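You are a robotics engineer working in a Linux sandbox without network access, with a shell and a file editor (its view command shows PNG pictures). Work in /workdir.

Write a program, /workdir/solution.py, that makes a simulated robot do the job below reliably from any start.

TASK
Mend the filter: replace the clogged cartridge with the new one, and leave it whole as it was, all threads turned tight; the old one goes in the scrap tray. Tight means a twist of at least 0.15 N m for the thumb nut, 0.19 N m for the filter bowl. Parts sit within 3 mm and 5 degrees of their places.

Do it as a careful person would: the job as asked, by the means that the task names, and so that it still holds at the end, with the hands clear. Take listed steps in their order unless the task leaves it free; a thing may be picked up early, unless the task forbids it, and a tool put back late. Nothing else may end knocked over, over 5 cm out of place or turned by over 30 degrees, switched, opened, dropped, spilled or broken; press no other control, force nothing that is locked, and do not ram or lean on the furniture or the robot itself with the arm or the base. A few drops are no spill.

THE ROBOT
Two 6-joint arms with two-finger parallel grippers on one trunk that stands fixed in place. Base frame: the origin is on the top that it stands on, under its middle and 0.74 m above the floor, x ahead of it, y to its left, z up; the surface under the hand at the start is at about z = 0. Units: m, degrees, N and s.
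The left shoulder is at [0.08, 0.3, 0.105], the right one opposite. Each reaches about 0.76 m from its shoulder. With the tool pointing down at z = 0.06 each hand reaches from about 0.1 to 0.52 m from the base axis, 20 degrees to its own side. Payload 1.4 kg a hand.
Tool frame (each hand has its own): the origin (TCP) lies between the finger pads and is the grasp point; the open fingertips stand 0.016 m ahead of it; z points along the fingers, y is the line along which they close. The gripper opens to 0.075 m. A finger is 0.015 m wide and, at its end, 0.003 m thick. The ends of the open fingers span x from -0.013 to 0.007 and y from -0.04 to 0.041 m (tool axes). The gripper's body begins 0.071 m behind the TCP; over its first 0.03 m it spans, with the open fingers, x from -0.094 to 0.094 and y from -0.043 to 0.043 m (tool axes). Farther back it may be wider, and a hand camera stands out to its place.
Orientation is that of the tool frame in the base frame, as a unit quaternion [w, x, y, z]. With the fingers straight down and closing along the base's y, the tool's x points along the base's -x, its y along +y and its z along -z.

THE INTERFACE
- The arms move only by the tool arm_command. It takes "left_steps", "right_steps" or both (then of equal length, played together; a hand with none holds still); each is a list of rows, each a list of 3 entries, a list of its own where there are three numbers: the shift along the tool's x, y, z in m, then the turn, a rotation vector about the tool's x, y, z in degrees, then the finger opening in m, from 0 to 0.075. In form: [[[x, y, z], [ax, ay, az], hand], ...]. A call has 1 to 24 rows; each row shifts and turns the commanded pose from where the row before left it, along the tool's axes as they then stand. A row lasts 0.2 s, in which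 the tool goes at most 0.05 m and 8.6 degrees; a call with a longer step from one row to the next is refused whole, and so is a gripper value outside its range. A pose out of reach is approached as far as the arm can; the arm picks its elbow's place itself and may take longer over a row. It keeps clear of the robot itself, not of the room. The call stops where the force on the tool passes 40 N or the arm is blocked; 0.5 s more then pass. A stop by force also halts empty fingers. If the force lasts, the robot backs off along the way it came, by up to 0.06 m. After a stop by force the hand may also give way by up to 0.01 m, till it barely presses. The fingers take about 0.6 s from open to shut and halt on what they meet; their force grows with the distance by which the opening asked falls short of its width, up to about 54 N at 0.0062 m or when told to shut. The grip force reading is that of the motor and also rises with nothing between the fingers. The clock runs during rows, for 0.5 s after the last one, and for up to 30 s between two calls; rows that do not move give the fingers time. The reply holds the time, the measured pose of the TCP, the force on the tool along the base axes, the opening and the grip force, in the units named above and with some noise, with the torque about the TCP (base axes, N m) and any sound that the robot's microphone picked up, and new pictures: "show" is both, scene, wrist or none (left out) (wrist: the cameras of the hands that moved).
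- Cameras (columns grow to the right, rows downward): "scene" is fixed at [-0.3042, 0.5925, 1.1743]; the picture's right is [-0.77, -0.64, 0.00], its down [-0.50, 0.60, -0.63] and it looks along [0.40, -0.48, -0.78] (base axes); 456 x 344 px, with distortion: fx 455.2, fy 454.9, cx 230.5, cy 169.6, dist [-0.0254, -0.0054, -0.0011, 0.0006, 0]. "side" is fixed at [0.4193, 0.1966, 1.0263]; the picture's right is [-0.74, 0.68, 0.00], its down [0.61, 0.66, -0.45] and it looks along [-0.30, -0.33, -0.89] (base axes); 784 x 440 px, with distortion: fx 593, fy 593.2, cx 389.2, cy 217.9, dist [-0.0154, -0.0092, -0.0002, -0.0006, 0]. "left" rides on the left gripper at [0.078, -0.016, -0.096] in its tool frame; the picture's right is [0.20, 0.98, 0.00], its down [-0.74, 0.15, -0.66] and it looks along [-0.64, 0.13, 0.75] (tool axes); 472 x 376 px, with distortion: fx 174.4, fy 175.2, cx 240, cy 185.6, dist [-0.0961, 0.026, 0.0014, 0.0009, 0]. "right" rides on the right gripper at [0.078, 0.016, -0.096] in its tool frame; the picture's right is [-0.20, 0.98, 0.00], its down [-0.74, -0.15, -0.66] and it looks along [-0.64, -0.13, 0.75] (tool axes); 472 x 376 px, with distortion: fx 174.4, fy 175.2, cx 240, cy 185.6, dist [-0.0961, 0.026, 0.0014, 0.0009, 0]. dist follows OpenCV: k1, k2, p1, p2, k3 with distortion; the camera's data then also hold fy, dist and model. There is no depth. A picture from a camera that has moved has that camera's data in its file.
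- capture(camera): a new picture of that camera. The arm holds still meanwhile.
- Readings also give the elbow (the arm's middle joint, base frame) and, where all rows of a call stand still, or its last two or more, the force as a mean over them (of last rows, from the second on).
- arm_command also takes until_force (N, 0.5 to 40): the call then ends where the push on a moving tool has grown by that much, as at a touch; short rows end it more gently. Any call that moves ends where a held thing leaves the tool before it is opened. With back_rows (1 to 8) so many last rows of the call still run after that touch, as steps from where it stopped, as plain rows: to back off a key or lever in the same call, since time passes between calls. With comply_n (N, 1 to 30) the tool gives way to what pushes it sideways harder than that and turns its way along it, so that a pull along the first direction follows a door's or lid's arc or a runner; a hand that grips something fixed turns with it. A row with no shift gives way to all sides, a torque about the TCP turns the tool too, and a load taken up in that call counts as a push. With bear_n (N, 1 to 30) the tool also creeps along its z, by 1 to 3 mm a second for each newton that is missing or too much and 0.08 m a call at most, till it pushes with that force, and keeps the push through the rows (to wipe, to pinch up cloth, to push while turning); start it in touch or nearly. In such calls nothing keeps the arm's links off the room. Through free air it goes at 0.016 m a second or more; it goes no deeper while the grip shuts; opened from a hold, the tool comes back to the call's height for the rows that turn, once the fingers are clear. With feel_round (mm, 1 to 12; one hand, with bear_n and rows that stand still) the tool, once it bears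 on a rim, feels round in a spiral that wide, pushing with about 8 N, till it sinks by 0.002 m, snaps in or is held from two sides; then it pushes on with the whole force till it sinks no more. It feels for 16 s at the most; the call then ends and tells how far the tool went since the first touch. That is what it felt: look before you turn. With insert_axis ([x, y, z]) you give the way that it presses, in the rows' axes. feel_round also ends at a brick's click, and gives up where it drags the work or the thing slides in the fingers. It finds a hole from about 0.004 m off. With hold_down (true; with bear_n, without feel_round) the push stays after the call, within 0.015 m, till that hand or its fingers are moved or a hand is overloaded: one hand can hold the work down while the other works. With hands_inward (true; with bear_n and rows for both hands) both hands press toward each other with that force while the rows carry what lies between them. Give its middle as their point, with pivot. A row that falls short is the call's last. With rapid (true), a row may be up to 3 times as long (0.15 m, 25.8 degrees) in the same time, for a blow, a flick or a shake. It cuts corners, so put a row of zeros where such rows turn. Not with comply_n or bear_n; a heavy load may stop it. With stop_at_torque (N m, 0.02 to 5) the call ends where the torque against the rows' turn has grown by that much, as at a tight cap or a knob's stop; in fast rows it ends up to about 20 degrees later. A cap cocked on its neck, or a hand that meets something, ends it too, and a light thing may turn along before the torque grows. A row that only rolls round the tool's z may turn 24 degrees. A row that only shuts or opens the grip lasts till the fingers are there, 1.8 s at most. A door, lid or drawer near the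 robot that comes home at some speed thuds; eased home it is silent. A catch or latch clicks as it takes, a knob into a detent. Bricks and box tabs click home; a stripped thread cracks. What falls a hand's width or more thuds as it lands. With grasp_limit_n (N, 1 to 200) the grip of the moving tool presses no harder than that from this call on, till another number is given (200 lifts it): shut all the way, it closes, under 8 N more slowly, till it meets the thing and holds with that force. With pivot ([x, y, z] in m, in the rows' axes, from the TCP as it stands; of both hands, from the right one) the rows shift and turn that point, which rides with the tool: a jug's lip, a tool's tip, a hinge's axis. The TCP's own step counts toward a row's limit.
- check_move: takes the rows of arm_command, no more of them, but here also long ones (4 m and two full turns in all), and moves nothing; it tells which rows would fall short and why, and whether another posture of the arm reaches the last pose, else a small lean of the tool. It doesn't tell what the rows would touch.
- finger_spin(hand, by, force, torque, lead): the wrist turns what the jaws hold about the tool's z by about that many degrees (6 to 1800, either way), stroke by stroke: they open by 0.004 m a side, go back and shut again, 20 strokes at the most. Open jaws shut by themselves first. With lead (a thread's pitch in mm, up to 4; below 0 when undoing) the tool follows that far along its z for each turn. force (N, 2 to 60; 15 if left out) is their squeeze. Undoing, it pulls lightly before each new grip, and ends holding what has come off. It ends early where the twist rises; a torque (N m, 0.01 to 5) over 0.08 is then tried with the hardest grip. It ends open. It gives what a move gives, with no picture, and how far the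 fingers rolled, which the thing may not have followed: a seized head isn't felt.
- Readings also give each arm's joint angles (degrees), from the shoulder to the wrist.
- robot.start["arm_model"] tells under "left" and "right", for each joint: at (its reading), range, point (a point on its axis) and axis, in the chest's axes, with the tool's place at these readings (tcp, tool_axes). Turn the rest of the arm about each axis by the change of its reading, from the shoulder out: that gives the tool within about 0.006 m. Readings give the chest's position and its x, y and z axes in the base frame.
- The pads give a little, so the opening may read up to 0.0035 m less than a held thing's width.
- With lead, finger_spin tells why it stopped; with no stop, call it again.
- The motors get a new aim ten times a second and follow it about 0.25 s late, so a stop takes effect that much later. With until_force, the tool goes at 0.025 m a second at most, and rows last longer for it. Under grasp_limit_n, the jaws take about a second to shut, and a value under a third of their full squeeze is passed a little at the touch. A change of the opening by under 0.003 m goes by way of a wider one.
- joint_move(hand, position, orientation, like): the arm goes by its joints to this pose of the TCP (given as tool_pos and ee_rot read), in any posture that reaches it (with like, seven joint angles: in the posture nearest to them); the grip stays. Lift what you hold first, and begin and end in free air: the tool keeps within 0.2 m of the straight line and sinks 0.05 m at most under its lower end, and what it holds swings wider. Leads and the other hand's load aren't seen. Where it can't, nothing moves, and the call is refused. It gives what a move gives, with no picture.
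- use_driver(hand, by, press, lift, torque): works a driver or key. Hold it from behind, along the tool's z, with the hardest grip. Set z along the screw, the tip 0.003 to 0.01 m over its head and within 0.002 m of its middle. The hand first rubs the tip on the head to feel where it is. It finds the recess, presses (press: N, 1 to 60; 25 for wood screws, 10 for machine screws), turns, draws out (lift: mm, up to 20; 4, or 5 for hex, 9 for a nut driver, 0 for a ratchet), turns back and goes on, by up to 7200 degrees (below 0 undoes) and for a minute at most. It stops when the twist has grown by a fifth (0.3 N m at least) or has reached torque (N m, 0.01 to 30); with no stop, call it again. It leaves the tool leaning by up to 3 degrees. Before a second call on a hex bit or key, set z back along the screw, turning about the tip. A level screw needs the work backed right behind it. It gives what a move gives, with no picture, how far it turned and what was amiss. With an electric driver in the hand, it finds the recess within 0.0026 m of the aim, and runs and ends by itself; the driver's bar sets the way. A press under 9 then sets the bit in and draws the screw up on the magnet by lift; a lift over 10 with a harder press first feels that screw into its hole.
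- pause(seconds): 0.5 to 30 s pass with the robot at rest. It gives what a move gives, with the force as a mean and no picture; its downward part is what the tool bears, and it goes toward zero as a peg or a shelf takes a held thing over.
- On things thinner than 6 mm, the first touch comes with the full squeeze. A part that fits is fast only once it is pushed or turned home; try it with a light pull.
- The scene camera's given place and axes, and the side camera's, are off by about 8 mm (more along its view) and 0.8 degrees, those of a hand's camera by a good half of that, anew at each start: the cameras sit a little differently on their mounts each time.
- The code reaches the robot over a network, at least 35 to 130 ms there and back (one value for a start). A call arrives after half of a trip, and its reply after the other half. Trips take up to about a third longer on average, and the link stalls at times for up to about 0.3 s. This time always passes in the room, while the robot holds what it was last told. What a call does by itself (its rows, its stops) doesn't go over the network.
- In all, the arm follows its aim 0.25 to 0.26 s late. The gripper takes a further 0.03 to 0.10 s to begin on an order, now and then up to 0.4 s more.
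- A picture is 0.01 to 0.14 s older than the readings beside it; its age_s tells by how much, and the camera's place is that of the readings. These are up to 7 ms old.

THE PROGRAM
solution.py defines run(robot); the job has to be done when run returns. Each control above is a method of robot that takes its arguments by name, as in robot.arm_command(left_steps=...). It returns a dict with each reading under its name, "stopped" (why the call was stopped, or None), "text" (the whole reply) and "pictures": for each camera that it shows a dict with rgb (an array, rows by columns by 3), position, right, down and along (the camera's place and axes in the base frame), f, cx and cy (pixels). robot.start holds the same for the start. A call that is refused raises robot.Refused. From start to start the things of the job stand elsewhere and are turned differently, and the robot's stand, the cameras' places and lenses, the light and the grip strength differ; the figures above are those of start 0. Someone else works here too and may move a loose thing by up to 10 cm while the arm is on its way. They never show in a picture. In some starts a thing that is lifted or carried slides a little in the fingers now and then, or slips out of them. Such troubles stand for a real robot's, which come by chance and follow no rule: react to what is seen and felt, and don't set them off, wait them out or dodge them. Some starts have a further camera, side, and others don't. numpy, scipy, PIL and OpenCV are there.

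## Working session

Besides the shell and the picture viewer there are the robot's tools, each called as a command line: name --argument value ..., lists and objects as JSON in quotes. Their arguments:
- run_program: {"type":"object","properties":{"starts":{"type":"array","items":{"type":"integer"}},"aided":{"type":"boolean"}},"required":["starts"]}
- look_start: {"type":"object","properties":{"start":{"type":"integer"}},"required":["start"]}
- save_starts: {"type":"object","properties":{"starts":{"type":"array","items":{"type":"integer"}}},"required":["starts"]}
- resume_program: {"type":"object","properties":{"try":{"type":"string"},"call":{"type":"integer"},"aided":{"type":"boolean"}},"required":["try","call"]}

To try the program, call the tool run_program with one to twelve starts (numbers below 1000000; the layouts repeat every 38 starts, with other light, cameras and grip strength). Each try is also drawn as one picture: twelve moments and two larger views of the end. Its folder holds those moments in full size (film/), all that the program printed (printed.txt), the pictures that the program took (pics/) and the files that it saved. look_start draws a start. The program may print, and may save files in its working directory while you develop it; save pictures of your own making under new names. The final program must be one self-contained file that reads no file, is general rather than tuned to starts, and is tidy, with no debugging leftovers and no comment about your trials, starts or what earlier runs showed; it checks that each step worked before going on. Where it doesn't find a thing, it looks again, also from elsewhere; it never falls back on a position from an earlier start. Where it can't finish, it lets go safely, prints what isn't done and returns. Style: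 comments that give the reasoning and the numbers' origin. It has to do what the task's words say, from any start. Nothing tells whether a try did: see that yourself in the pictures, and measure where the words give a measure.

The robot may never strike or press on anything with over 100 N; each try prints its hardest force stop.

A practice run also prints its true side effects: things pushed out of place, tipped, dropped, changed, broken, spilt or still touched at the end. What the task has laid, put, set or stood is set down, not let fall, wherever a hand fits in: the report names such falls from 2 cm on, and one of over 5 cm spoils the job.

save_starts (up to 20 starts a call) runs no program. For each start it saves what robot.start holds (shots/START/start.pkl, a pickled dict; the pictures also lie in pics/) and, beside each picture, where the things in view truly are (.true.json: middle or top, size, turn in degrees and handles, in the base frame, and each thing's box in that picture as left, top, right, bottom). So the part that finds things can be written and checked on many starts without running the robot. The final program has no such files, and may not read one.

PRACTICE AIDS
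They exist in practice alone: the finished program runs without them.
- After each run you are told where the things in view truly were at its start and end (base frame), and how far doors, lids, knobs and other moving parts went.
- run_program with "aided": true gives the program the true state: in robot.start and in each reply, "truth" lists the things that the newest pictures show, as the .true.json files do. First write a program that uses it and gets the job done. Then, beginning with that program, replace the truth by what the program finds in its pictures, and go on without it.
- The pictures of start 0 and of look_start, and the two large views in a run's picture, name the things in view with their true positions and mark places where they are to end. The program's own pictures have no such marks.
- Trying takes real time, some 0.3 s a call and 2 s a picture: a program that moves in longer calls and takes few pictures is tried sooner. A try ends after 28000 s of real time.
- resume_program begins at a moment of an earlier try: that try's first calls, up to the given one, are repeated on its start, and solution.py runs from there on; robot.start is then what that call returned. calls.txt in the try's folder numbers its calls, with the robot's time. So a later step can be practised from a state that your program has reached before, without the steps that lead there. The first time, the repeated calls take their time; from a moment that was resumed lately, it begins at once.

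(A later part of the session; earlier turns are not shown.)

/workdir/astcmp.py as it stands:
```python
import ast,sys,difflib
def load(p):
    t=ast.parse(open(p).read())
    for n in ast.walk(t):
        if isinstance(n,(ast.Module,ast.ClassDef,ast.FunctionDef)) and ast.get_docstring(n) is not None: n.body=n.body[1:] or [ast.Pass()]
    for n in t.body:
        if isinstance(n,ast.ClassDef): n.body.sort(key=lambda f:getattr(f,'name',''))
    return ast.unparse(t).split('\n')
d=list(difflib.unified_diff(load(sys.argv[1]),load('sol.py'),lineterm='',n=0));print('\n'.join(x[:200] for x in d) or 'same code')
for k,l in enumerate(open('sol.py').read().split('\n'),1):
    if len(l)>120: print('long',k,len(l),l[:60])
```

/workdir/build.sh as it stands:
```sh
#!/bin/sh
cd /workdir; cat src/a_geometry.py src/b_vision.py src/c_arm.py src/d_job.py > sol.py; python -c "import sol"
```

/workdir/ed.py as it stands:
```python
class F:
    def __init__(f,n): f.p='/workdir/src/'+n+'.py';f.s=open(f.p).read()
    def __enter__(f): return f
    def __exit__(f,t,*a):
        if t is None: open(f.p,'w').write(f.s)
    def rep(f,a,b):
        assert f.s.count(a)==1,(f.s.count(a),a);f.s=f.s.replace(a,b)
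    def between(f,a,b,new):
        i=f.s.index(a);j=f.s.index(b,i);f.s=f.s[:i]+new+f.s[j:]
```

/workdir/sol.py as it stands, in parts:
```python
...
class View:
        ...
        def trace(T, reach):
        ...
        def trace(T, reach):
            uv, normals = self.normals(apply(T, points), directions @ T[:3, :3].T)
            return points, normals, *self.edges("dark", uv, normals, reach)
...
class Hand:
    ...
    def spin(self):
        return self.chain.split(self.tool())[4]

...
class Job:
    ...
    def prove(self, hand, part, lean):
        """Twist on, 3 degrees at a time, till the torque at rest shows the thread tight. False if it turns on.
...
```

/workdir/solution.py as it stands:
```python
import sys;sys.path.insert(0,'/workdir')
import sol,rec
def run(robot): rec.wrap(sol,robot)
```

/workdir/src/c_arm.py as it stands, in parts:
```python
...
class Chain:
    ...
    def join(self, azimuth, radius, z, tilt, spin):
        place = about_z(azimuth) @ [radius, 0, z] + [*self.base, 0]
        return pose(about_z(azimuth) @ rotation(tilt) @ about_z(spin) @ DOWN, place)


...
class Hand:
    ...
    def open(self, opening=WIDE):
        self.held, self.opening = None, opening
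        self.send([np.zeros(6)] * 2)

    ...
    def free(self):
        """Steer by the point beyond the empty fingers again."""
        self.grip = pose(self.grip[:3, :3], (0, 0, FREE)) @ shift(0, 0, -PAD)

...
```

run_program --starts '[2012,2013,2014,2015,2016,2017,2018,2019,2020,2021,2022,2023]' --aided true

```text
start 2012: the program ran to its end; ended at 835 s after 576 calls; force stops 0; side effects: none; picture: runs/045_start2012/film.png
truly, at the start (base frame, m): cartridge middle [0.349, -0.353, 0.022], turned -13.0 degrees; thumb nut middle [0.27, -0.2, 0.103], turned -90.0 degrees; filter bowl middle [0.27, -0.2, 0.084], turned -90.0 degrees; clogged cartridge middle [0.27, -0.2, 0.074], turned -90.0 degrees; scrap top [0.17, 0.064, 0.004], turned -114.0 degrees; leaflet middle [0.59, -0.297, 0.133], turned -109.0 degrees; dust mask middle [0.65, 0.3, 0.032], turned -70.0 degrees; scrap tray middle [0.17, 0.064, 0.018], turned -114.0 degrees
truly, at the end (base frame, m): cartridge middle [0.271, -0.2, 0.074], turned -66.0 degrees; thumb nut middle [0.27, -0.2, 0.103], turned -72.0 degrees; filter bowl middle [0.27, -0.2, 0.084], turned 24.0 degrees; clogged cartridge middle [0.173, 0.065, 0.026], turned 48.0 degrees; scrap top [0.17, 0.065, 0.004], turned -114.0 degrees; leaflet middle [0.59, -0.297, 0.133], turned -109.0 degrees; scrap tray middle [0.17, 0.065, 0.018], turned -114.0 degrees
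cpu 26 clock 835 looks 46

start 2013: the program ran to its end; ended at 783 s after 547 calls; force stops 0; side effects: none; picture: runs/045_start2013/film.png
truly, at the start (base frame, m): cartridge middle [0.216, -0.004, 0.022], turned -20.0 degrees; thumb nut middle [0.332, 0.163, 0.103], turned -135.0 degrees; filter bowl middle [0.332, 0.163, 0.084], turned -135.0 degrees; clogged cartridge middle [0.332, 0.163, 0.074], turned -135.0 degrees; scrap top [0.381, 0.405, 0.004], turned -170.0 degrees; scrap tray middle [0.381, 0.405, 0.018], turned -170.0 degrees; leaflet middle [0.589, 0.06, 0.133], turned -124.0 degrees
truly, at the end (base frame, m): cartridge middle [0.333, 0.163, 0.074], turned 17.0 degrees; thumb nut middle [0.332, 0.163, 0.103], turned -117.0 degrees; filter bowl middle [0.332, 0.163, 0.084], turned -12.0 degrees; clogged cartridge middle [0.385, 0.405, 0.026], turned 0.0 degrees; scrap top [0.382, 0.405, 0.004], turned -170.0 degrees; scrap tray middle [0.382, 0.405, 0.018], turned -170.0 degrees
cpu 27 clock 783 looks 45

start 2014: the program ran to its end; ended at 826 s after 578 calls; force stops 0; side effects: none; picture: runs/045_start2014/film.png
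truly, at the start (base frame, m): cartridge middle [0.235, -0.317, 0.022], turned 94.0 degrees; thumb nut middle [0.27, -0.1, 0.103], turned -90.0 degrees; filter bowl middle [0.27, -0.1, 0.084], turned -90.0 degrees; clogged cartridge middle [0.27, -0.1, 0.074], turned -90.0 degrees; scrap top [0.159, 0.061, 0.004], turned -125.0 degrees; leaflet middle [0.499, -0.218, 0.133], turned -90.0 degrees; dust mask middle [0.65, 0.4, 0.032], turned -70.0 degrees; scrap tray middle [0.159, 0.061, 0.018], turned -125.0 degrees
truly, at the end (base frame, m): cartridge middle [0.271, -0.1, 0.074], turned 86.0 degrees; thumb nut middle [0.27, -0.1, 0.103], turned -66.0 degrees; filter bowl middle [0.27, -0.1, 0.084], turned 37.0 degrees; clogged cartridge middle [0.159, 0.057, 0.026], turned 0.0 degrees; scrap top [0.159, 0.061, 0.004], turned -125.0 degrees; leaflet middle [0.499, -0.218, 0.133], turned -90.0 degrees; scrap tray middle [0.159, 0.061, 0.018], turned -125.0 degrees
cpu 27 clock 826 looks 45

start 2015: the program ran to its end; ended at 802 s after 559 calls; force stops 0; side effects: none; picture: runs/045_start2015/film.png
truly, at the start (base frame, m): cartridge middle [0.337, 0.106, 0.022], turned 2.0 degrees; thumb nut middle [0.22, 0.05, 0.103], turned -90.0 degrees; filter bowl middle [0.22, 0.05, 0.084], turned -90.0 degrees; clogged cartridge middle [0.22, 0.05, 0.074], turned -90.0 degrees; scrap top [0.221, 0.242, 0.004], turned -85.0 degrees; scrap tray middle [0.221, 0.242, 0.018], turned -85.0 degrees; leaflet middle [0.537, 0.106, 0.133], turned -71.0 degrees; dust mask middle [0.6, 0.55, 0.032], turned -70.0 degrees
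truly, at the end (base frame, m): cartridge middle [0.22, 0.05, 0.074], turned -20.0 degrees; thumb nut middle [0.22, 0.05, 0.103], turned -87.0 degrees; filter bowl middle [0.22, 0.05, 0.084], turned 24.0 degrees; clogged cartridge middle [0.22, 0.23, 0.026], turned 4.0 degrees; scrap top [0.221, 0.242, 0.004], turned -85.0 degrees; scrap tray middle [0.221, 0.242, 0.018], turned -85.0 degrees; leaflet middle [0.537, 0.106, 0.133], turned -71.0 degrees
cpu 28 clock 802 looks 46

start 2016: the program ran to its end; ended at 812 s after 577 calls; force stops 0; side effects: none; picture: runs/045_start2016/film.png
truly, at the start (base frame, m): cartridge middle [0.147, -0.226, 0.022], turned -3.0 degrees; thumb nut middle [0.27, -0.1, 0.103], turned -90.0 degrees; filter bowl middle [0.27, -0.1, 0.084], turned -90.0 degrees; clogged cartridge middle [0.27, -0.1, 0.074], turned -90.0 degrees; scrap tray middle [0.224, 0.168, 0.018], turned -107.0 degrees; leaflet middle [0.547, -0.076, 0.133], turned -102.0 degrees; dust mask middle [0.65, 0.4, 0.032], turned -70.0 degrees
truly, at the end (base frame, m): cartridge middle [0.269, -0.099, 0.074], turned -15.0 degrees; thumb nut middle [0.27, -0.1, 0.103], turned -88.0 degrees; filter bowl middle [0.27, -0.1, 0.084], turned 33.0 degrees; clogged cartridge middle [0.225, 0.166, 0.026], turned -97.0 degrees; scrap top [0.224, 0.168, 0.004], turned -107.0 degrees; scrap tray middle [0.224, 0.168, 0.018], turned -107.0 degrees; leaflet middle [0.547, -0.076, 0.133], turned -102.0 degrees
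cpu 32 clock 812 looks 45

start 2017: the program ran to its end; ended at 819 s after 586 calls; force stops 0; side effects: none; picture: runs/045_start2017/film.png
truly, at the start (base frame, m): cartridge middle [0.236, -0.211, 0.022], turned 38.0 degrees; thumb nut middle [0.22, -0.05, 0.103], turned -90.0 degrees; filter bowl middle [0.22, -0.05, 0.084], turned -90.0 degrees; clogged cartridge middle [0.22, -0.05, 0.074], turned -90.0 degrees; scrap top [0.244, 0.186, 0.004], turned -102.0 degrees; scrap tray middle [0.244, 0.186, 0.018], turned -102.0 degrees; dust mask middle [0.6, 0.45, 0.032], turned -70.0 degrees; leaflet middle [0.542, -0.009, 0.133], turned -101.0 degrees
truly, at the end (base frame, m): cartridge middle [0.219, -0.05, 0.074], turned -19.0 degrees; thumb nut middle [0.22, -0.05, 0.103], turned -60.0 degrees; filter bowl middle [0.22, -0.05, 0.084], turned 28.0 degrees; clogged cartridge middle [0.245, 0.184, 0.026], turned -56.0 degrees; scrap top [0.244, 0.186, 0.004], turned -102.0 degrees; scrap tray middle [0.244, 0.186, 0.018], turned -102.0 degrees
cpu 29 clock 819 looks 47

start 2018: the program ran to its end; ended at 838 s after 554 calls; force stops 0; side effects: none; picture: runs/045_start2018/film.png
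truly, at the start (base frame, m): cartridge middle [0.3, -0.207, 0.022], turned 0.0 degrees; thumb nut middle [0.27, 0.0, 0.103], turned -90.0 degrees; filter bowl middle [0.27, 0.0, 0.084], turned -90.0 degrees; clogged cartridge middle [0.27, 0.0, 0.074], turned -90.0 degrees; scrap top [0.225, 0.252, 0.004], turned -100.0 degrees; scrap tray middle [0.225, 0.252, 0.018], turned -100.0 degrees; leaflet middle [0.539, -0.114, 0.133], turned -98.0 degrees; dust mask middle [0.65, 0.5, 0.032], turned -70.0 degrees
truly, at the end (base frame, m): cartridge middle [0.27, 0.0, 0.074], turned 34.0 degrees; thumb nut middle [0.27, 0.0, 0.103], turned -77.0 degrees; filter bowl middle [0.27, 0.0, 0.084], turned 25.0 degrees; clogged cartridge middle [0.224, 0.246, 0.026], turned 6.0 degrees; scrap top [0.225, 0.252, 0.004], turned -100.0 degrees; scrap tray middle [0.225, 0.252, 0.018], turned -100.0 degrees
cpu 26 clock 838 looks 46

start 2019: the program ran to its end; ended at 803 s after 557 calls; force stops 0; side effects: none; picture: runs/045_start2019/film.png
truly, at the start (base frame, m): cartridge middle [0.022, -0.121, 0.022], turned 113.0 degrees; thumb nut middle [0.17, -0.05, 0.103], turned -90.0 degrees; filter bowl middle [0.17, -0.05, 0.084], turned -90.0 degrees; clogged cartridge middle [0.17, -0.05, 0.074], turned -90.0 degrees; scrap top [0.233, 0.195, 0.004], turned -116.0 degrees; leaflet middle [0.498, 0.072, 0.133], turned -87.0 degrees; scrap tray middle [0.233, 0.195, 0.018], turned -116.0 degrees; dust mask middle [0.55, 0.45, 0.032], turned -70.0 degrees
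truly, at the end (base frame, m): cartridge middle [0.171, -0.05, 0.074], turned 18.0 degrees; thumb nut middle [0.17, -0.05, 0.103], turned -70.0 degrees; filter bowl middle [0.17, -0.05, 0.084], turned 34.0 degrees; clogged cartridge middle [0.225, 0.194, 0.026], turned -48.0 degrees; scrap top [0.233, 0.195, 0.004], turned -116.0 degrees; scrap tray middle [0.233, 0.195, 0.018], turned -116.0 degrees; dust mask middle [0.55, 0.45, 0.032], turned -70.0 degrees
cpu 29 clock 803 looks 44

start 2020: the program ran to its end; ended at 843 s after 571 calls; force stops 0; side effects: none; picture: runs/045_start2020/film.png
truly, at the start (base frame, m): cartridge middle [0.242, -0.028, 0.022], turned 179.0 degrees; thumb nut middle [0.332, 0.163, 0.103], turned -135.0 degrees; filter bowl middle [0.332, 0.163, 0.084], turned -135.0 degrees; clogged cartridge middle [0.332, 0.163, 0.074], turned -135.0 degrees; scrap top [0.467, 0.41, 0.004], turned -170.0 degrees; scrap tray middle [0.467, 0.41, 0.018], turned -170.0 degrees; leaflet middle [0.5, -0.011, 0.133], turned -130.0 degrees
truly, at the end (base frame, m): cartridge middle [0.333, 0.163, 0.074], turned 154.0 degrees; thumb nut middle [0.332, 0.163, 0.103], turned -116.0 degrees; filter bowl middle [0.332, 0.163, 0.084], turned -65.0 degrees; clogged cartridge middle [0.464, 0.409, 0.026], turned 178.0 degrees; scrap top [0.467, 0.41, 0.004], turned -170.0 degrees; scrap tray middle [0.467, 0.41, 0.018], turned -170.0 degrees
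cpu 29 clock 843 looks 47

start 2021: the program ran to its end; ended at 919 s after 637 calls; force stops 0; side effects: none; picture: runs/045_start2021/film.png
truly, at the start (base frame, m): cartridge middle [0.142, -0.194, 0.022], turned 19.0 degrees; thumb nut middle [0.27, 0.0, 0.103], turned -90.0 degrees; filter bowl middle [0.27, 0.0, 0.084], turned -90.0 degrees; clogged cartridge middle [0.27, 0.0, 0.074], turned -90.0 degrees; scrap top [0.25, 0.205, 0.004], turned -116.0 degrees; scrap tray middle [0.25, 0.205, 0.018], turned -116.0 degrees; leaflet middle [0.607, -0.109, 0.133], turned -78.0 degrees; dust mask middle [0.65, 0.5, 0.032], turned -70.0 degrees
truly, at the end (base frame, m): cartridge middle [0.27, 0.0, 0.074], turned 75.0 degrees; thumb nut middle [0.27, 0.0, 0.103], turned -96.0 degrees; filter bowl middle [0.27, 0.0, 0.084], turned 44.0 degrees; clogged cartridge middle [0.241, 0.183, 0.026], turned -75.0 degrees; scrap top [0.25, 0.205, 0.004], turned -116.0 degrees; scrap tray middle [0.25, 0.205, 0.018], turned -116.0 degrees
cpu 35 clock 919 looks 54

start 2022: the program ran to its end; ended at 800 s after 561 calls; force stops 0; side effects: none; picture: runs/045_start2022/film.png
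truly, at the start (base frame, m): cartridge middle [0.326, -0.225, 0.022], turned 179.0 degrees; thumb nut middle [0.27, 0.0, 0.103], turned -90.0 degrees; filter bowl middle [0.27, 0.0, 0.084], turned -90.0 degrees; clogged cartridge middle [0.27, 0.0, 0.074], turned -90.0 degrees; scrap top [0.349, 0.197, 0.004], turned -87.0 degrees; scrap tray middle [0.349, 0.197, 0.018], turned -87.0 degrees; leaflet middle [0.57, 0.042, 0.133], turned -77.0 degrees; dust mask middle [0.65, 0.5, 0.032], turned -70.0 degrees
truly, at the end (base frame, m): cartridge middle [0.269, 0.0, 0.074], turned -141.0 degrees; thumb nut middle [0.27, 0.0, 0.103], turned -77.0 degrees; filter bowl middle [0.27, 0.0, 0.084], turned 32.0 degrees; clogged cartridge middle [0.35, 0.179, 0.026], turned -27.0 degrees; scrap top [0.349, 0.197, 0.004], turned -87.0 degrees; scrap tray middle [0.349, 0.197, 0.018], turned -87.0 degrees
cpu 27 clock 800 looks 42

start 2023: the program ran to its end; ended at 774 s after 548 calls; force stops 0; side effects: none; picture: runs/045_start2023/film.png
truly, at the start (base frame, m): cartridge middle [0.331, -0.176, 0.022], turned -61.0 degrees; thumb nut middle [0.27, 0.0, 0.103], turned -90.0 degrees; filter bowl middle [0.27, 0.0, 0.084], turned -90.0 degrees; clogged cartridge middle [0.27, 0.0, 0.074], turned -90.0 degrees; scrap top [0.252, 0.239, 0.004], turned -118.0 degrees; scrap tray middle [0.252, 0.239, 0.018], turned -118.0 degrees; leaflet middle [0.56, 0.116, 0.133], turned -103.0 degrees; dust mask middle [0.65, 0.5, 0.032], turned -70.0 degrees
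truly, at the end (base frame, m): cartridge middle [0.271, 0.0, 0.074], turned -30.0 degrees; thumb nut middle [0.27, 0.0, 0.103], turned -69.0 degrees; filter bowl middle [0.27, 0.0, 0.084], turned 27.0 degrees; clogged cartridge middle [0.246, 0.23, 0.026], turned -56.0 degrees; scrap top [0.252, 0.239, 0.004], turned -118.0 degrees; scrap tray middle [0.252, 0.239, 0.018], turned -118.0 degrees
cpu 26 clock 774 looks 43
```

```bash
cd /workdir && python - <<'E'
import re,glob,numpy as np
for d in sorted(glob.glob('runs/04[45]_*')):
    seq={'nut':[],'bowl':[]};free={'nut':[],'bowl':[]}
    for l in open(d+'/trace.txt',errors='ignore'):
        m=re.match(r'([\d.]+) [lr] (\S+) n\d+ .*sp(-?\d+) .*tz (\S+) op ([\d.]+) (\d+)(.*)',l)
        if not m: continue
        k='bowl' if float(m[5])>45 else 'nut'
        if 'prove' in m[2]: seq[k].append(float(m[4]))
        elif m[2]=='screw_on>roll' and int(m[6])>20 and 'stopped' not in m[7]: free[k].append(float(m[4]))
    print(d[9:],*['%s free %.2f max %.2f prove(%d) %s |'%(k,np.mean(free[k]),np.max(free[k]),len(seq[k]),' '.join('%.0f'%(100*x) for x in seq[k][-5:])) for k in seq])
E
grep -h -o "heard: [a-z ,]*" runs/04[45]_*/trace.txt | sort | uniq -c
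```

```text
start2000 nut free 0.06 max 0.12 prove(8) 39 32 33 42 41 | bowl free 0.11 max 0.26 prove(5) 41 34 32 47 50 |
start2001 nut free 0.11 max 0.15 prove(5) 6 21 22 48 44 | bowl free 0.09 max 0.14 prove(6) 34 36 41 29 64 |
start2002 nut free 0.08 max 0.13 prove(6) 25 32 29 39 55 | bowl free 0.10 max 0.15 prove(7) 39 34 43 41 93 |
start2003 nut free 0.07 max 0.12 prove(7) 28 34 19 48 39 | bowl free 0.10 max 0.13 prove(6) 28 36 36 37 67 |
start2004 nut free 0.09 max 0.15 prove(5) 16 33 28 43 41 | bowl free 0.14 max 0.35 prove(5) 35 34 38 33 65 |
start2005 nut free 0.08 max 0.13 prove(9) 23 28 37 42 41 | bowl free 0.06 max 0.12 prove(6) 35 37 39 43 70 |
start2006 nut free 0.07 max 0.10 prove(7) 23 28 27 45 51 | bowl free 0.09 max 0.14 prove(6) 39 42 39 40 84 |
start2007 nut free 0.07 max 0.11 prove(7) 28 38 41 38 57 | bowl free 0.11 max 0.19 prove(4) 29 36 43 50 |
start2008 nut free 0.08 max 0.11 prove(7) 22 31 33 36 55 | bowl free 0.09 max 0.11 prove(6) 34 38 42 46 90 |
start2009 nut free 0.08 max 0.12 prove(7) 24 36 31 46 39 | bowl free 0.10 max 0.12 prove(6) 31 41 37 39 81 |
start2010 nut free 0.11 max 0.16 prove(4) 16 32 41 40 | bowl free 0.12 max 0.15 prove(7) 40 32 35 50 48 |
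start2011 nut free 0.06 max 0.13 prove(9) 16 46 31 39 47 | bowl free 0.09 max 0.11 prove(6) 31 34 40 43 46 |
start2012 nut free 0.07 max 0.09 prove(7) 29 32 27 39 43 | bowl free 0.09 max 0.13 prove(5) 30 35 40 42 62 |
start2013 nut free 0.06 max 0.12 prove(6) 17 27 26 31 51 | bowl free 0.11 max 0.26 prove(5) 26 36 35 37 73 |
start2014 nut free 0.07 max 0.12 prove(7) 25 32 38 36 51 | bowl free 0.09 max 0.14 prove(6) 33 38 34 41 49 |
start2015 nut free 0.05 max 0.09 prove(8) 26 33 33 37 60 | bowl free 0.09 max 0.13 prove(6) 33 36 38 42 52 |
start2016 nut free 0.07 max 0.12 prove(7) 19 36 29 41 39 | bowl free 0.10 max 0.13 prove(7) 34 38 43 44 80 |
start2017 nut free 0.07 max 0.11 prove(7) 33 27 29 34 53 | bowl free 0.10 max 0.11 prove(6) 38 35 31 40 54 |
start2018 nut free 0.08 max 0.15 prove(6) 17 25 26 44 54 | bowl free 0.10 max 0.11 prove(6) 28 42 40 43 59 |
start2019 nut free 0.07 max 0.10 prove(6) 23 28 32 44 52 | bowl free 0.12 max 0.29 prove(4) 26 41 42 68 |
start2020 nut free 0.06 max 0.10 prove(6) 32 31 36 38 51 | bowl free 0.11 max 0.14 prove(6) 33 40 39 46 51 |
start2021 nut free 0.06 max 0.12 prove(7) 27 33 33 43 49 | bowl free 0.09 max 0.12 prove(7) 22 34 38 43 90 |
start2022 nut free 0.06 max 0.11 prove(7) 27 33 26 42 42 | bowl free 0.10 max 0.13 prove(6) 31 38 41 47 101 |
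start2023 nut free 0.06 max 0.11 prove(7) 23 30 32 45 45 | bowl free 0.08 max 0.10 prove(6) 35 39 43 36 75 |
      1 heard: thud
```

```bash
cd /workdir && python - <<'E'
from ed import F
with F('d_job') as f:
    f.rep('''        """Twist on, 3 degrees at a time, till the torque at rest shows the thread tight. False if it turns on.

        The margin of 0.25 N m covers the wrist's friction (0.1) and the noise in the mean of two readings.
''','''        """Twist on, step by step, till the torque at rest shows the thread tight. False if it turns on.

        The margin of 0.25 N m covers the wrist's friction (0.1) and the noise in the mean of two readings. Against a
        hard stop the wrist gains 0.2 N m a degree, so steps of 1.5 degrees spare the thread.
''')
    f.rep("np.arange(hand.spin() - 3, -self.STROKE - 5, -3)[:12]","np.arange(hand.spin() - 1.5, -self.STROKE - 5, -1.5)[:24]")
E
./build.sh; python astcmp.py bak/sol_045.py; cp sol.py bak/sol_046.py; cp sol.py solution.py; grep -n "open(\|import\|print" solution.py | grep -v "hand.open\|self.open\|\.open("
```

```text
--- 
+++ 
@@ -1002 +1002 @@
-        for to in np.arange(hand.spin() - 3, -self.STROKE - 5, -3)[:12]:
+        for to in np.arange(hand.spin() - 1.5, -self.STROKE - 5, -1.5)[:24]:
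13:from collections import namedtuple
14:from contextlib import suppress
15:from copy import copy
16:from itertools import product
18:import cv2
19:import numpy as np
20:from numpy.linalg import inv, norm
21:from scipy.spatial.transform import Rotation
464:        """The cells of this colour. Grazing rays are too unsure, and patches under 9 x 9 cm may be printed matter."""
853:    def open(self, opening=WIDE):
1605:                print(f"Another go: {mishap}.")
1634:        print(f"Stopped: {trouble}. Not done: {'; '.join(step[0] for step in job.steps) or 'clearing the hands'}.")
1636:        print("The filter is mended.")
```

run_program --starts '[3000,3001,3002,3003,3004,3005,3006,3007,3008,3009,3010,3011]'

```text
start 3000: the program ran to its end; ended at 797 s after 584 calls; force stops 0; side effects: none; picture: runs/046_start3000/film.png
truly, at the start (base frame, m): cartridge middle [0.349, -0.353, 0.022], turned -13.0 degrees; thumb nut middle [0.27, -0.2, 0.103], turned -90.0 degrees; filter bowl middle [0.27, -0.2, 0.084], turned -90.0 degrees; clogged cartridge middle [0.27, -0.2, 0.074], turned -90.0 degrees; scrap top [0.17, 0.064, 0.004], turned -114.0 degrees; leaflet middle [0.59, -0.297, 0.133], turned -109.0 degrees; dust mask middle [0.65, 0.3, 0.032], turned -70.0 degrees; scrap tray middle [0.17, 0.064, 0.018], turned -114.0 degrees
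truly, at the end (base frame, m): cartridge middle [0.271, -0.201, 0.074], turned -67.0 degrees; thumb nut middle [0.27, -0.2, 0.103], turned -72.0 degrees; filter bowl middle [0.27, -0.2, 0.084], turned 22.0 degrees; clogged cartridge middle [0.171, 0.059, 0.026], turned -102.0 degrees; scrap top [0.17, 0.065, 0.004], turned -114.0 degrees; leaflet middle [0.59, -0.297, 0.133], turned -109.0 degrees; scrap tray middle [0.17, 0.065, 0.018], turned -114.0 degrees
The filter is mended.

start 3001: the program ran to its end; ended at 793 s after 560 calls; force stops 0; side effects: none; picture: runs/046_start3001/film.png
truly, at the start (base frame, m): cartridge middle [0.216, -0.004, 0.022], turned -20.0 degrees; thumb nut middle [0.332, 0.163, 0.103], turned -135.0 degrees; filter bowl middle [0.332, 0.163, 0.084], turned -135.0 degrees; clogged cartridge middle [0.332, 0.163, 0.074], turned -135.0 degrees; scrap top [0.381, 0.405, 0.004], turned -170.0 degrees; scrap tray middle [0.381, 0.405, 0.018], turned -170.0 degrees; leaflet middle [0.589, 0.06, 0.133], turned -124.0 degrees
truly, at the end (base frame, m): cartridge middle [0.333, 0.162, 0.074], turned -43.0 degrees; thumb nut middle [0.332, 0.163, 0.103], turned -116.0 degrees; filter bowl middle [0.332, 0.163, 0.084], turned -12.0 degrees; clogged cartridge middle [0.389, 0.405, 0.026], turned -1.0 degrees; scrap top [0.382, 0.405, 0.004], turned -170.0 degrees; scrap tray middle [0.382, 0.405, 0.018], turned -170.0 degrees
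The filter is mended.

start 3002: the program ran to its end; ended at 797 s after 571 calls; force stops 0; side effects: none; picture: runs/046_start3002/film.png
truly, at the start (base frame, m): cartridge middle [0.235, -0.317, 0.022], turned 94.0 degrees; thumb nut middle [0.27, -0.1, 0.103], turned -90.0 degrees; filter bowl middle [0.27, -0.1, 0.084], turned -90.0 degrees; clogged cartridge middle [0.27, -0.1, 0.074], turned -90.0 degrees; scrap top [0.159, 0.061, 0.004], turned -125.0 degrees; leaflet middle [0.499, -0.218, 0.133], turned -90.0 degrees; dust mask middle [0.65, 0.4, 0.032], turned -70.0 degrees; scrap tray middle [0.159, 0.061, 0.018], turned -125.0 degrees
truly, at the end (base frame, m): cartridge middle [0.269, -0.101, 0.074], turned 87.0 degrees; thumb nut middle [0.27, -0.1, 0.103], turned -73.0 degrees; filter bowl middle [0.27, -0.1, 0.084], turned 40.0 degrees; clogged cartridge middle [0.158, 0.056, 0.026], turned 1.0 degrees; scrap top [0.159, 0.061, 0.004], turned -125.0 degrees; leaflet middle [0.499, -0.218, 0.133], turned -90.0 degrees; scrap tray middle [0.159, 0.061, 0.018], turned -125.0 degrees
The filter is mended.

start 3003: the program ran to its end; ended at 852 s after 621 calls; force stops 0; side effects: none; picture: runs/046_start3003/film.png
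truly, at the start (base frame, m): cartridge middle [0.337, 0.106, 0.022], turned 2.0 degrees; thumb nut middle [0.22, 0.05, 0.103], turned -90.0 degrees; filter bowl middle [0.22, 0.05, 0.084], turned -90.0 degrees; clogged cartridge middle [0.22, 0.05, 0.074], turned -90.0 degrees; scrap top [0.221, 0.242, 0.004], turned -85.0 degrees; scrap tray middle [0.221, 0.242, 0.018], turned -85.0 degrees; leaflet middle [0.537, 0.106, 0.133], turned -71.0 degrees; dust mask middle [0.6, 0.55, 0.032], turned -70.0 degrees
truly, at the end (base frame, m): cartridge middle [0.22, 0.049, 0.074], turned -20.0 degrees; thumb nut middle [0.22, 0.05, 0.103], turned -72.0 degrees; filter bowl middle [0.22, 0.05, 0.084], turned 23.0 degrees; clogged cartridge middle [0.221, 0.229, 0.026], turned 4.0 degrees; scrap top [0.221, 0.242, 0.004], turned -85.0 degrees; scrap tray middle [0.221, 0.242, 0.018], turned -85.0 degrees; leaflet middle [0.537, 0.106, 0.133], turned -71.0 degrees
The filter is mended.

start 3004: the program ran to its end; ended at 900 s after 662 calls; force stops 0; side effects: none; picture: runs/046_start3004/film.png
truly, at the start (base frame, m): cartridge middle [0.147, -0.226, 0.022], turned -3.0 degrees; thumb nut middle [0.27, -0.1, 0.103], turned -90.0 degrees; filter bowl middle [0.27, -0.1, 0.084], turned -90.0 degrees; clogged cartridge middle [0.27, -0.1, 0.074], turned -90.0 degrees; scrap top [0.224, 0.168, 0.004], turned -107.0 degrees; scrap tray middle [0.224, 0.168, 0.018], turned -107.0 degrees; leaflet middle [0.547, -0.076, 0.133], turned -102.0 degrees; dust mask middle [0.65, 0.4, 0.032], turned -70.0 degrees
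truly, at the end (base frame, m): cartridge middle [0.27, -0.1, 0.074], turned 75.0 degrees; thumb nut middle [0.27, -0.1, 0.103], turned -57.0 degrees; filter bowl middle [0.27, -0.1, 0.084], turned 36.0 degrees; clogged cartridge middle [0.22, 0.16, 0.026], turned -99.0 degrees; scrap top [0.224, 0.168, 0.004], turned -107.0 degrees; scrap tray middle [0.224, 0.168, 0.018], turned -107.0 degrees; leaflet middle [0.547, -0.076, 0.133], turned -102.0 degrees
The filter is mended.

start 3005: the program ran to its end; ended at 848 s after 605 calls; force stops 0; side effects: none; picture: runs/046_start3005/film.png
truly, at the start (base frame, m): cartridge middle [0.236, -0.211, 0.022], turned 38.0 degrees; thumb nut middle [0.22, -0.05, 0.103], turned -90.0 degrees; filter bowl middle [0.22, -0.05, 0.084], turned -90.0 degrees; clogged cartridge middle [0.22, -0.05, 0.074], turned -90.0 degrees; scrap top [0.244, 0.186, 0.004], turned -102.0 degrees; scrap tray middle [0.244, 0.186, 0.018], turned -102.0 degrees; dust mask middle [0.6, 0.45, 0.032], turned -70.0 degrees; leaflet middle [0.542, -0.009, 0.133], turned -101.0 degrees
truly, at the end (base frame, m): cartridge middle [0.221, -0.05, 0.074], turned 70.0 degrees; thumb nut middle [0.22, -0.05, 0.103], turned -56.0 degrees; filter bowl middle [0.22, -0.05, 0.084], turned 32.0 degrees; clogged cartridge middle [0.246, 0.194, 0.026], turned -53.0 degrees; scrap top [0.244, 0.186, 0.004], turned -102.0 degrees; scrap tray middle [0.244, 0.186, 0.018], turned -102.0 degrees
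Another go: the filter bowl slid in the fingers.
The filter is mended.

start 3006: the program ran to its end; ended at 869 s after 619 calls; force stops 0; side effects: none; picture: runs/046_start3006/film.png
truly, at the start (base frame, m): cartridge middle [0.3, -0.207, 0.022], turned 0.0 degrees; thumb nut middle [0.27, 0.0, 0.103], turned -90.0 degrees; filter bowl middle [0.27, 0.0, 0.084], turned -90.0 degrees; clogged cartridge middle [0.27, 0.0, 0.074], turned -90.0 degrees; scrap top [0.225, 0.252, 0.004], turned -100.0 degrees; scrap tray middle [0.225, 0.252, 0.018], turned -100.0 degrees; leaflet middle [0.539, -0.114, 0.133], turned -98.0 degrees; dust mask middle [0.65, 0.5, 0.032], turned -70.0 degrees
truly, at the end (base frame, m): cartridge middle [0.27, 0.0, 0.074], turned 35.0 degrees; thumb nut middle [0.27, 0.0, 0.103], turned -76.0 degrees; filter bowl middle [0.27, 0.0, 0.084], turned 29.0 degrees; clogged cartridge middle [0.224, 0.241, 0.026], turned 5.0 degrees; scrap top [0.225, 0.252, 0.004], turned -100.0 degrees; scrap tray middle [0.225, 0.252, 0.018], turned -100.0 degrees
The filter is mended.

start 3007: the program ran to its end; ended at 834 s after 574 calls; force stops 0; side effects: none; picture: runs/046_start3007/film.png
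truly, at the start (base frame, m): cartridge middle [0.022, -0.121, 0.022], turned 113.0 degrees; thumb nut middle [0.17, -0.05, 0.103], turned -90.0 degrees; filter bowl middle [0.17, -0.05, 0.084], turned -90.0 degrees; clogged cartridge middle [0.17, -0.05, 0.074], turned -90.0 degrees; scrap top [0.233, 0.195, 0.004], turned -116.0 degrees; leaflet middle [0.498, 0.072, 0.133], turned -87.0 degrees; scrap tray middle [0.233, 0.195, 0.018], turned -116.0 degrees; dust mask middle [0.55, 0.45, 0.032], turned -70.0 degrees
truly, at the end (base frame, m): cartridge middle [0.17, -0.05, 0.074], turned 138.0 degrees; thumb nut middle [0.17, -0.05, 0.103], turned -68.0 degrees; filter bowl middle [0.17, -0.05, 0.084], turned 31.0 degrees; clogged cartridge middle [0.236, 0.195, 0.026], turned -47.0 degrees; scrap top [0.233, 0.195, 0.004], turned -116.0 degrees; scrap tray middle [0.233, 0.195, 0.018], turned -116.0 degrees; dust mask middle [0.55, 0.45, 0.032], turned -70.0 degrees
The filter is mended.

start 3008: the program ran to its end; ended at 818 s after 593 calls; force stops 0; side effects: none; picture: runs/046_start3008/film.png
truly, at the start (base frame, m): cartridge middle [0.242, -0.028, 0.022], turned 179.0 degrees; thumb nut middle [0.332, 0.163, 0.103], turned -135.0 degrees; filter bowl middle [0.332, 0.163, 0.084], turned -135.0 degrees; clogged cartridge middle [0.332, 0.163, 0.074], turned -135.0 degrees; scrap top [0.467, 0.41, 0.004], turned -170.0 degrees; scrap tray middle [0.467, 0.41, 0.018], turned -170.0 degrees; leaflet middle [0.5, -0.011, 0.133], turned -130.0 degrees
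truly, at the end (base frame, m): cartridge middle [0.332, 0.163, 0.074], turned -147.0 degrees; thumb nut middle [0.332, 0.163, 0.103], turned -115.0 degrees; filter bowl middle [0.332, 0.163, 0.084], turned -43.0 degrees; clogged cartridge middle [0.464, 0.409, 0.026], turned 179.0 degrees; scrap top [0.467, 0.41, 0.004], turned -170.0 degrees; scrap tray middle [0.467, 0.41, 0.018], turned -170.0 degrees
The filter is mended.

start 3009: the program ran to its end; ended at 833 s after 585 calls; force stops 0; side effects: none; picture: runs/046_start3009/film.png
truly, at the start (base frame, m): cartridge middle [0.142, -0.194, 0.022], turned 19.0 degrees; thumb nut middle [0.27, 0.0, 0.103], turned -90.0 degrees; filter bowl middle [0.27, 0.0, 0.084], turned -90.0 degrees; clogged cartridge middle [0.27, 0.0, 0.074], turned -90.0 degrees; scrap top [0.25, 0.205, 0.004], turned -116.0 degrees; scrap tray middle [0.25, 0.205, 0.018], turned -116.0 degrees; leaflet middle [0.607, -0.109, 0.133], turned -78.0 degrees; dust mask middle [0.65, 0.5, 0.032], turned -70.0 degrees
truly, at the end (base frame, m): cartridge middle [0.27, -0.001, 0.074], turned 107.0 degrees; thumb nut middle [0.27, 0.0, 0.103], turned -70.0 degrees; filter bowl middle [0.27, 0.0, 0.084], turned 27.0 degrees; clogged cartridge middle [0.241, 0.19, 0.026], turned -75.0 degrees; scrap top [0.25, 0.205, 0.004], turned -116.0 degrees; scrap tray middle [0.25, 0.205, 0.018], turned -116.0 degrees
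The filter is mended.

start 3010: the program ran to its end; ended at 845 s after 595 calls; force stops 0; side effects: none; picture: runs/046_start3010/film.png
truly, at the start (base frame, m): cartridge middle [0.326, -0.225, 0.022], turned 179.0 degrees; thumb nut middle [0.27, 0.0, 0.103], turned -90.0 degrees; filter bowl middle [0.27, 0.0, 0.084], turned -90.0 degrees; clogged cartridge middle [0.27, 0.0, 0.074], turned -90.0 degrees; scrap top [0.349, 0.197, 0.004], turned -87.0 degrees; scrap tray middle [0.349, 0.197, 0.018], turned -87.0 degrees; leaflet middle [0.57, 0.042, 0.133], turned -77.0 degrees; dust mask middle [0.65, 0.5, 0.032], turned -70.0 degrees
truly, at the end (base frame, m): cartridge middle [0.269, 0.0, 0.074], turned -160.0 degrees; thumb nut middle [0.27, 0.0, 0.103], turned -77.0 degrees; filter bowl middle [0.27, 0.0, 0.084], turned 25.0 degrees; clogged cartridge middle [0.35, 0.18, 0.026], turned 2.0 degrees; scrap top [0.349, 0.197, 0.004], turned -87.0 degrees; scrap tray middle [0.349, 0.197, 0.018], turned -87.0 degrees
The filter is mended.

start 3011: the program ran to its end; ended at 837 s after 589 calls; force stops 0; side effects: none; picture: runs/046_start3011/film.png
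truly, at the start (base frame, m): cartridge middle [0.331, -0.176, 0.022], turned -61.0 degrees; thumb nut middle [0.27, 0.0, 0.103], turned -90.0 degrees; filter bowl middle [0.27, 0.0, 0.084], turned -90.0 degrees; clogged cartridge middle [0.27, 0.0, 0.074], turned -90.0 degrees; scrap top [0.252, 0.239, 0.004], turned -118.0 degrees; scrap tray middle [0.252, 0.239, 0.018], turned -118.0 degrees; leaflet middle [0.56, 0.116, 0.133], turned -103.0 degrees; dust mask middle [0.65, 0.5, 0.032], turned -70.0 degrees
truly, at the end (base frame, m): cartridge middle [0.27, 0.0, 0.074], turned -30.0 degrees; thumb nut middle [0.27, 0.0, 0.103], turned -67.0 degrees; filter bowl middle [0.27, 0.0, 0.084], turned 26.0 degrees; clogged cartridge middle [0.241, 0.22, 0.026], turned -59.0 degrees; scrap top [0.252, 0.239, 0.004], turned -118.0 degrees; scrap tray middle [0.252, 0.239, 0.018], turned -118.0 degrees
The filter is mended.
```

View /workdir/runs/046_start3005/film.png

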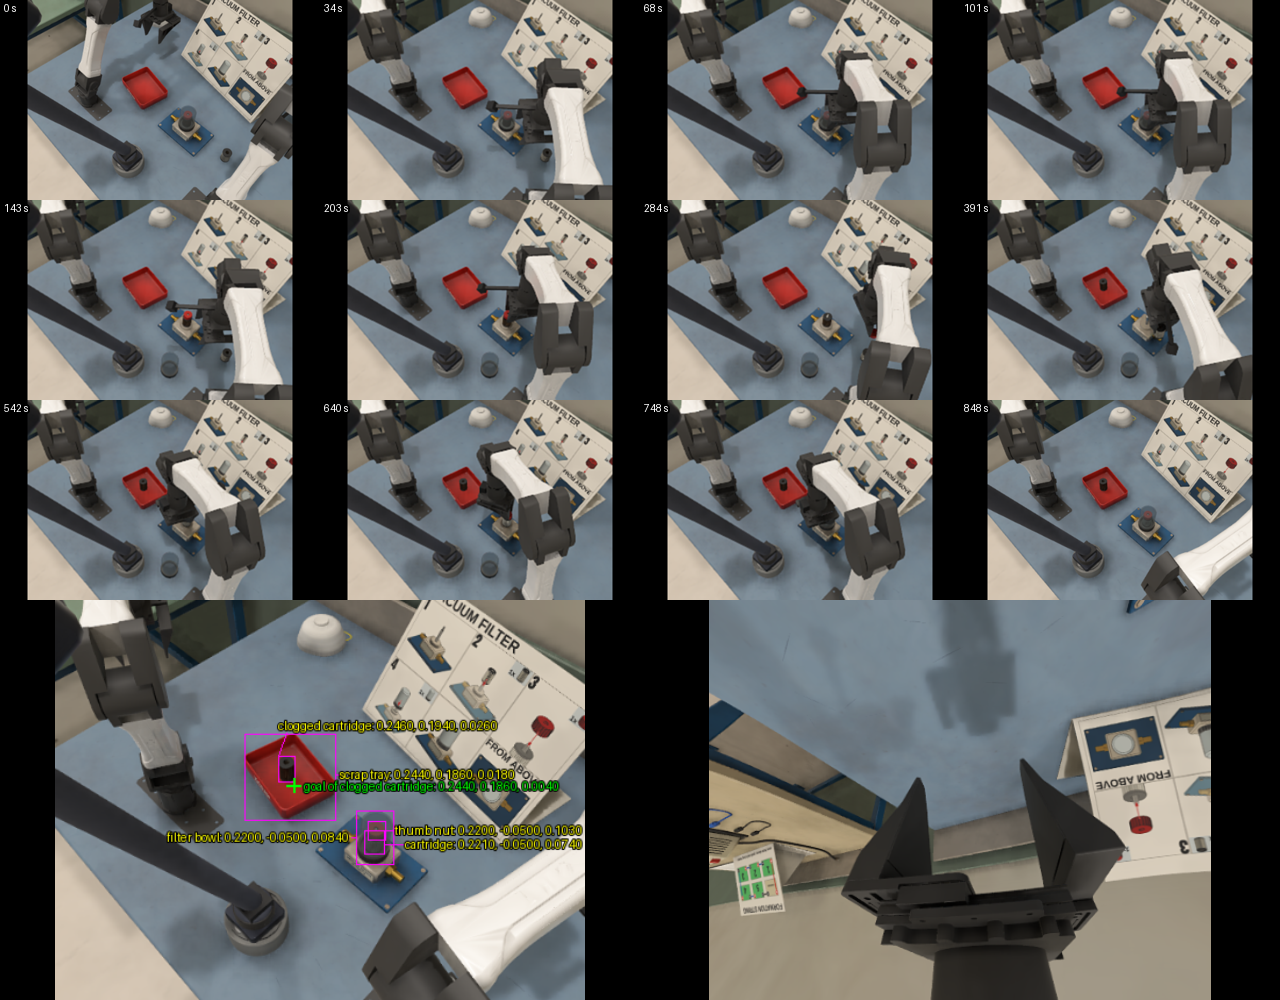

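```bash
cd /workdir && python -c "print(3000%38,4000%38,5000%38)"; cat runs/046_start3005/printed.txt; ls runs/046_start3005
```

```text
36 10 22
Another go: the filter bowl slid in the fingers.
The filter is mended.
calls.txt
film
film.png
pics
printed.txt
solution.py
```

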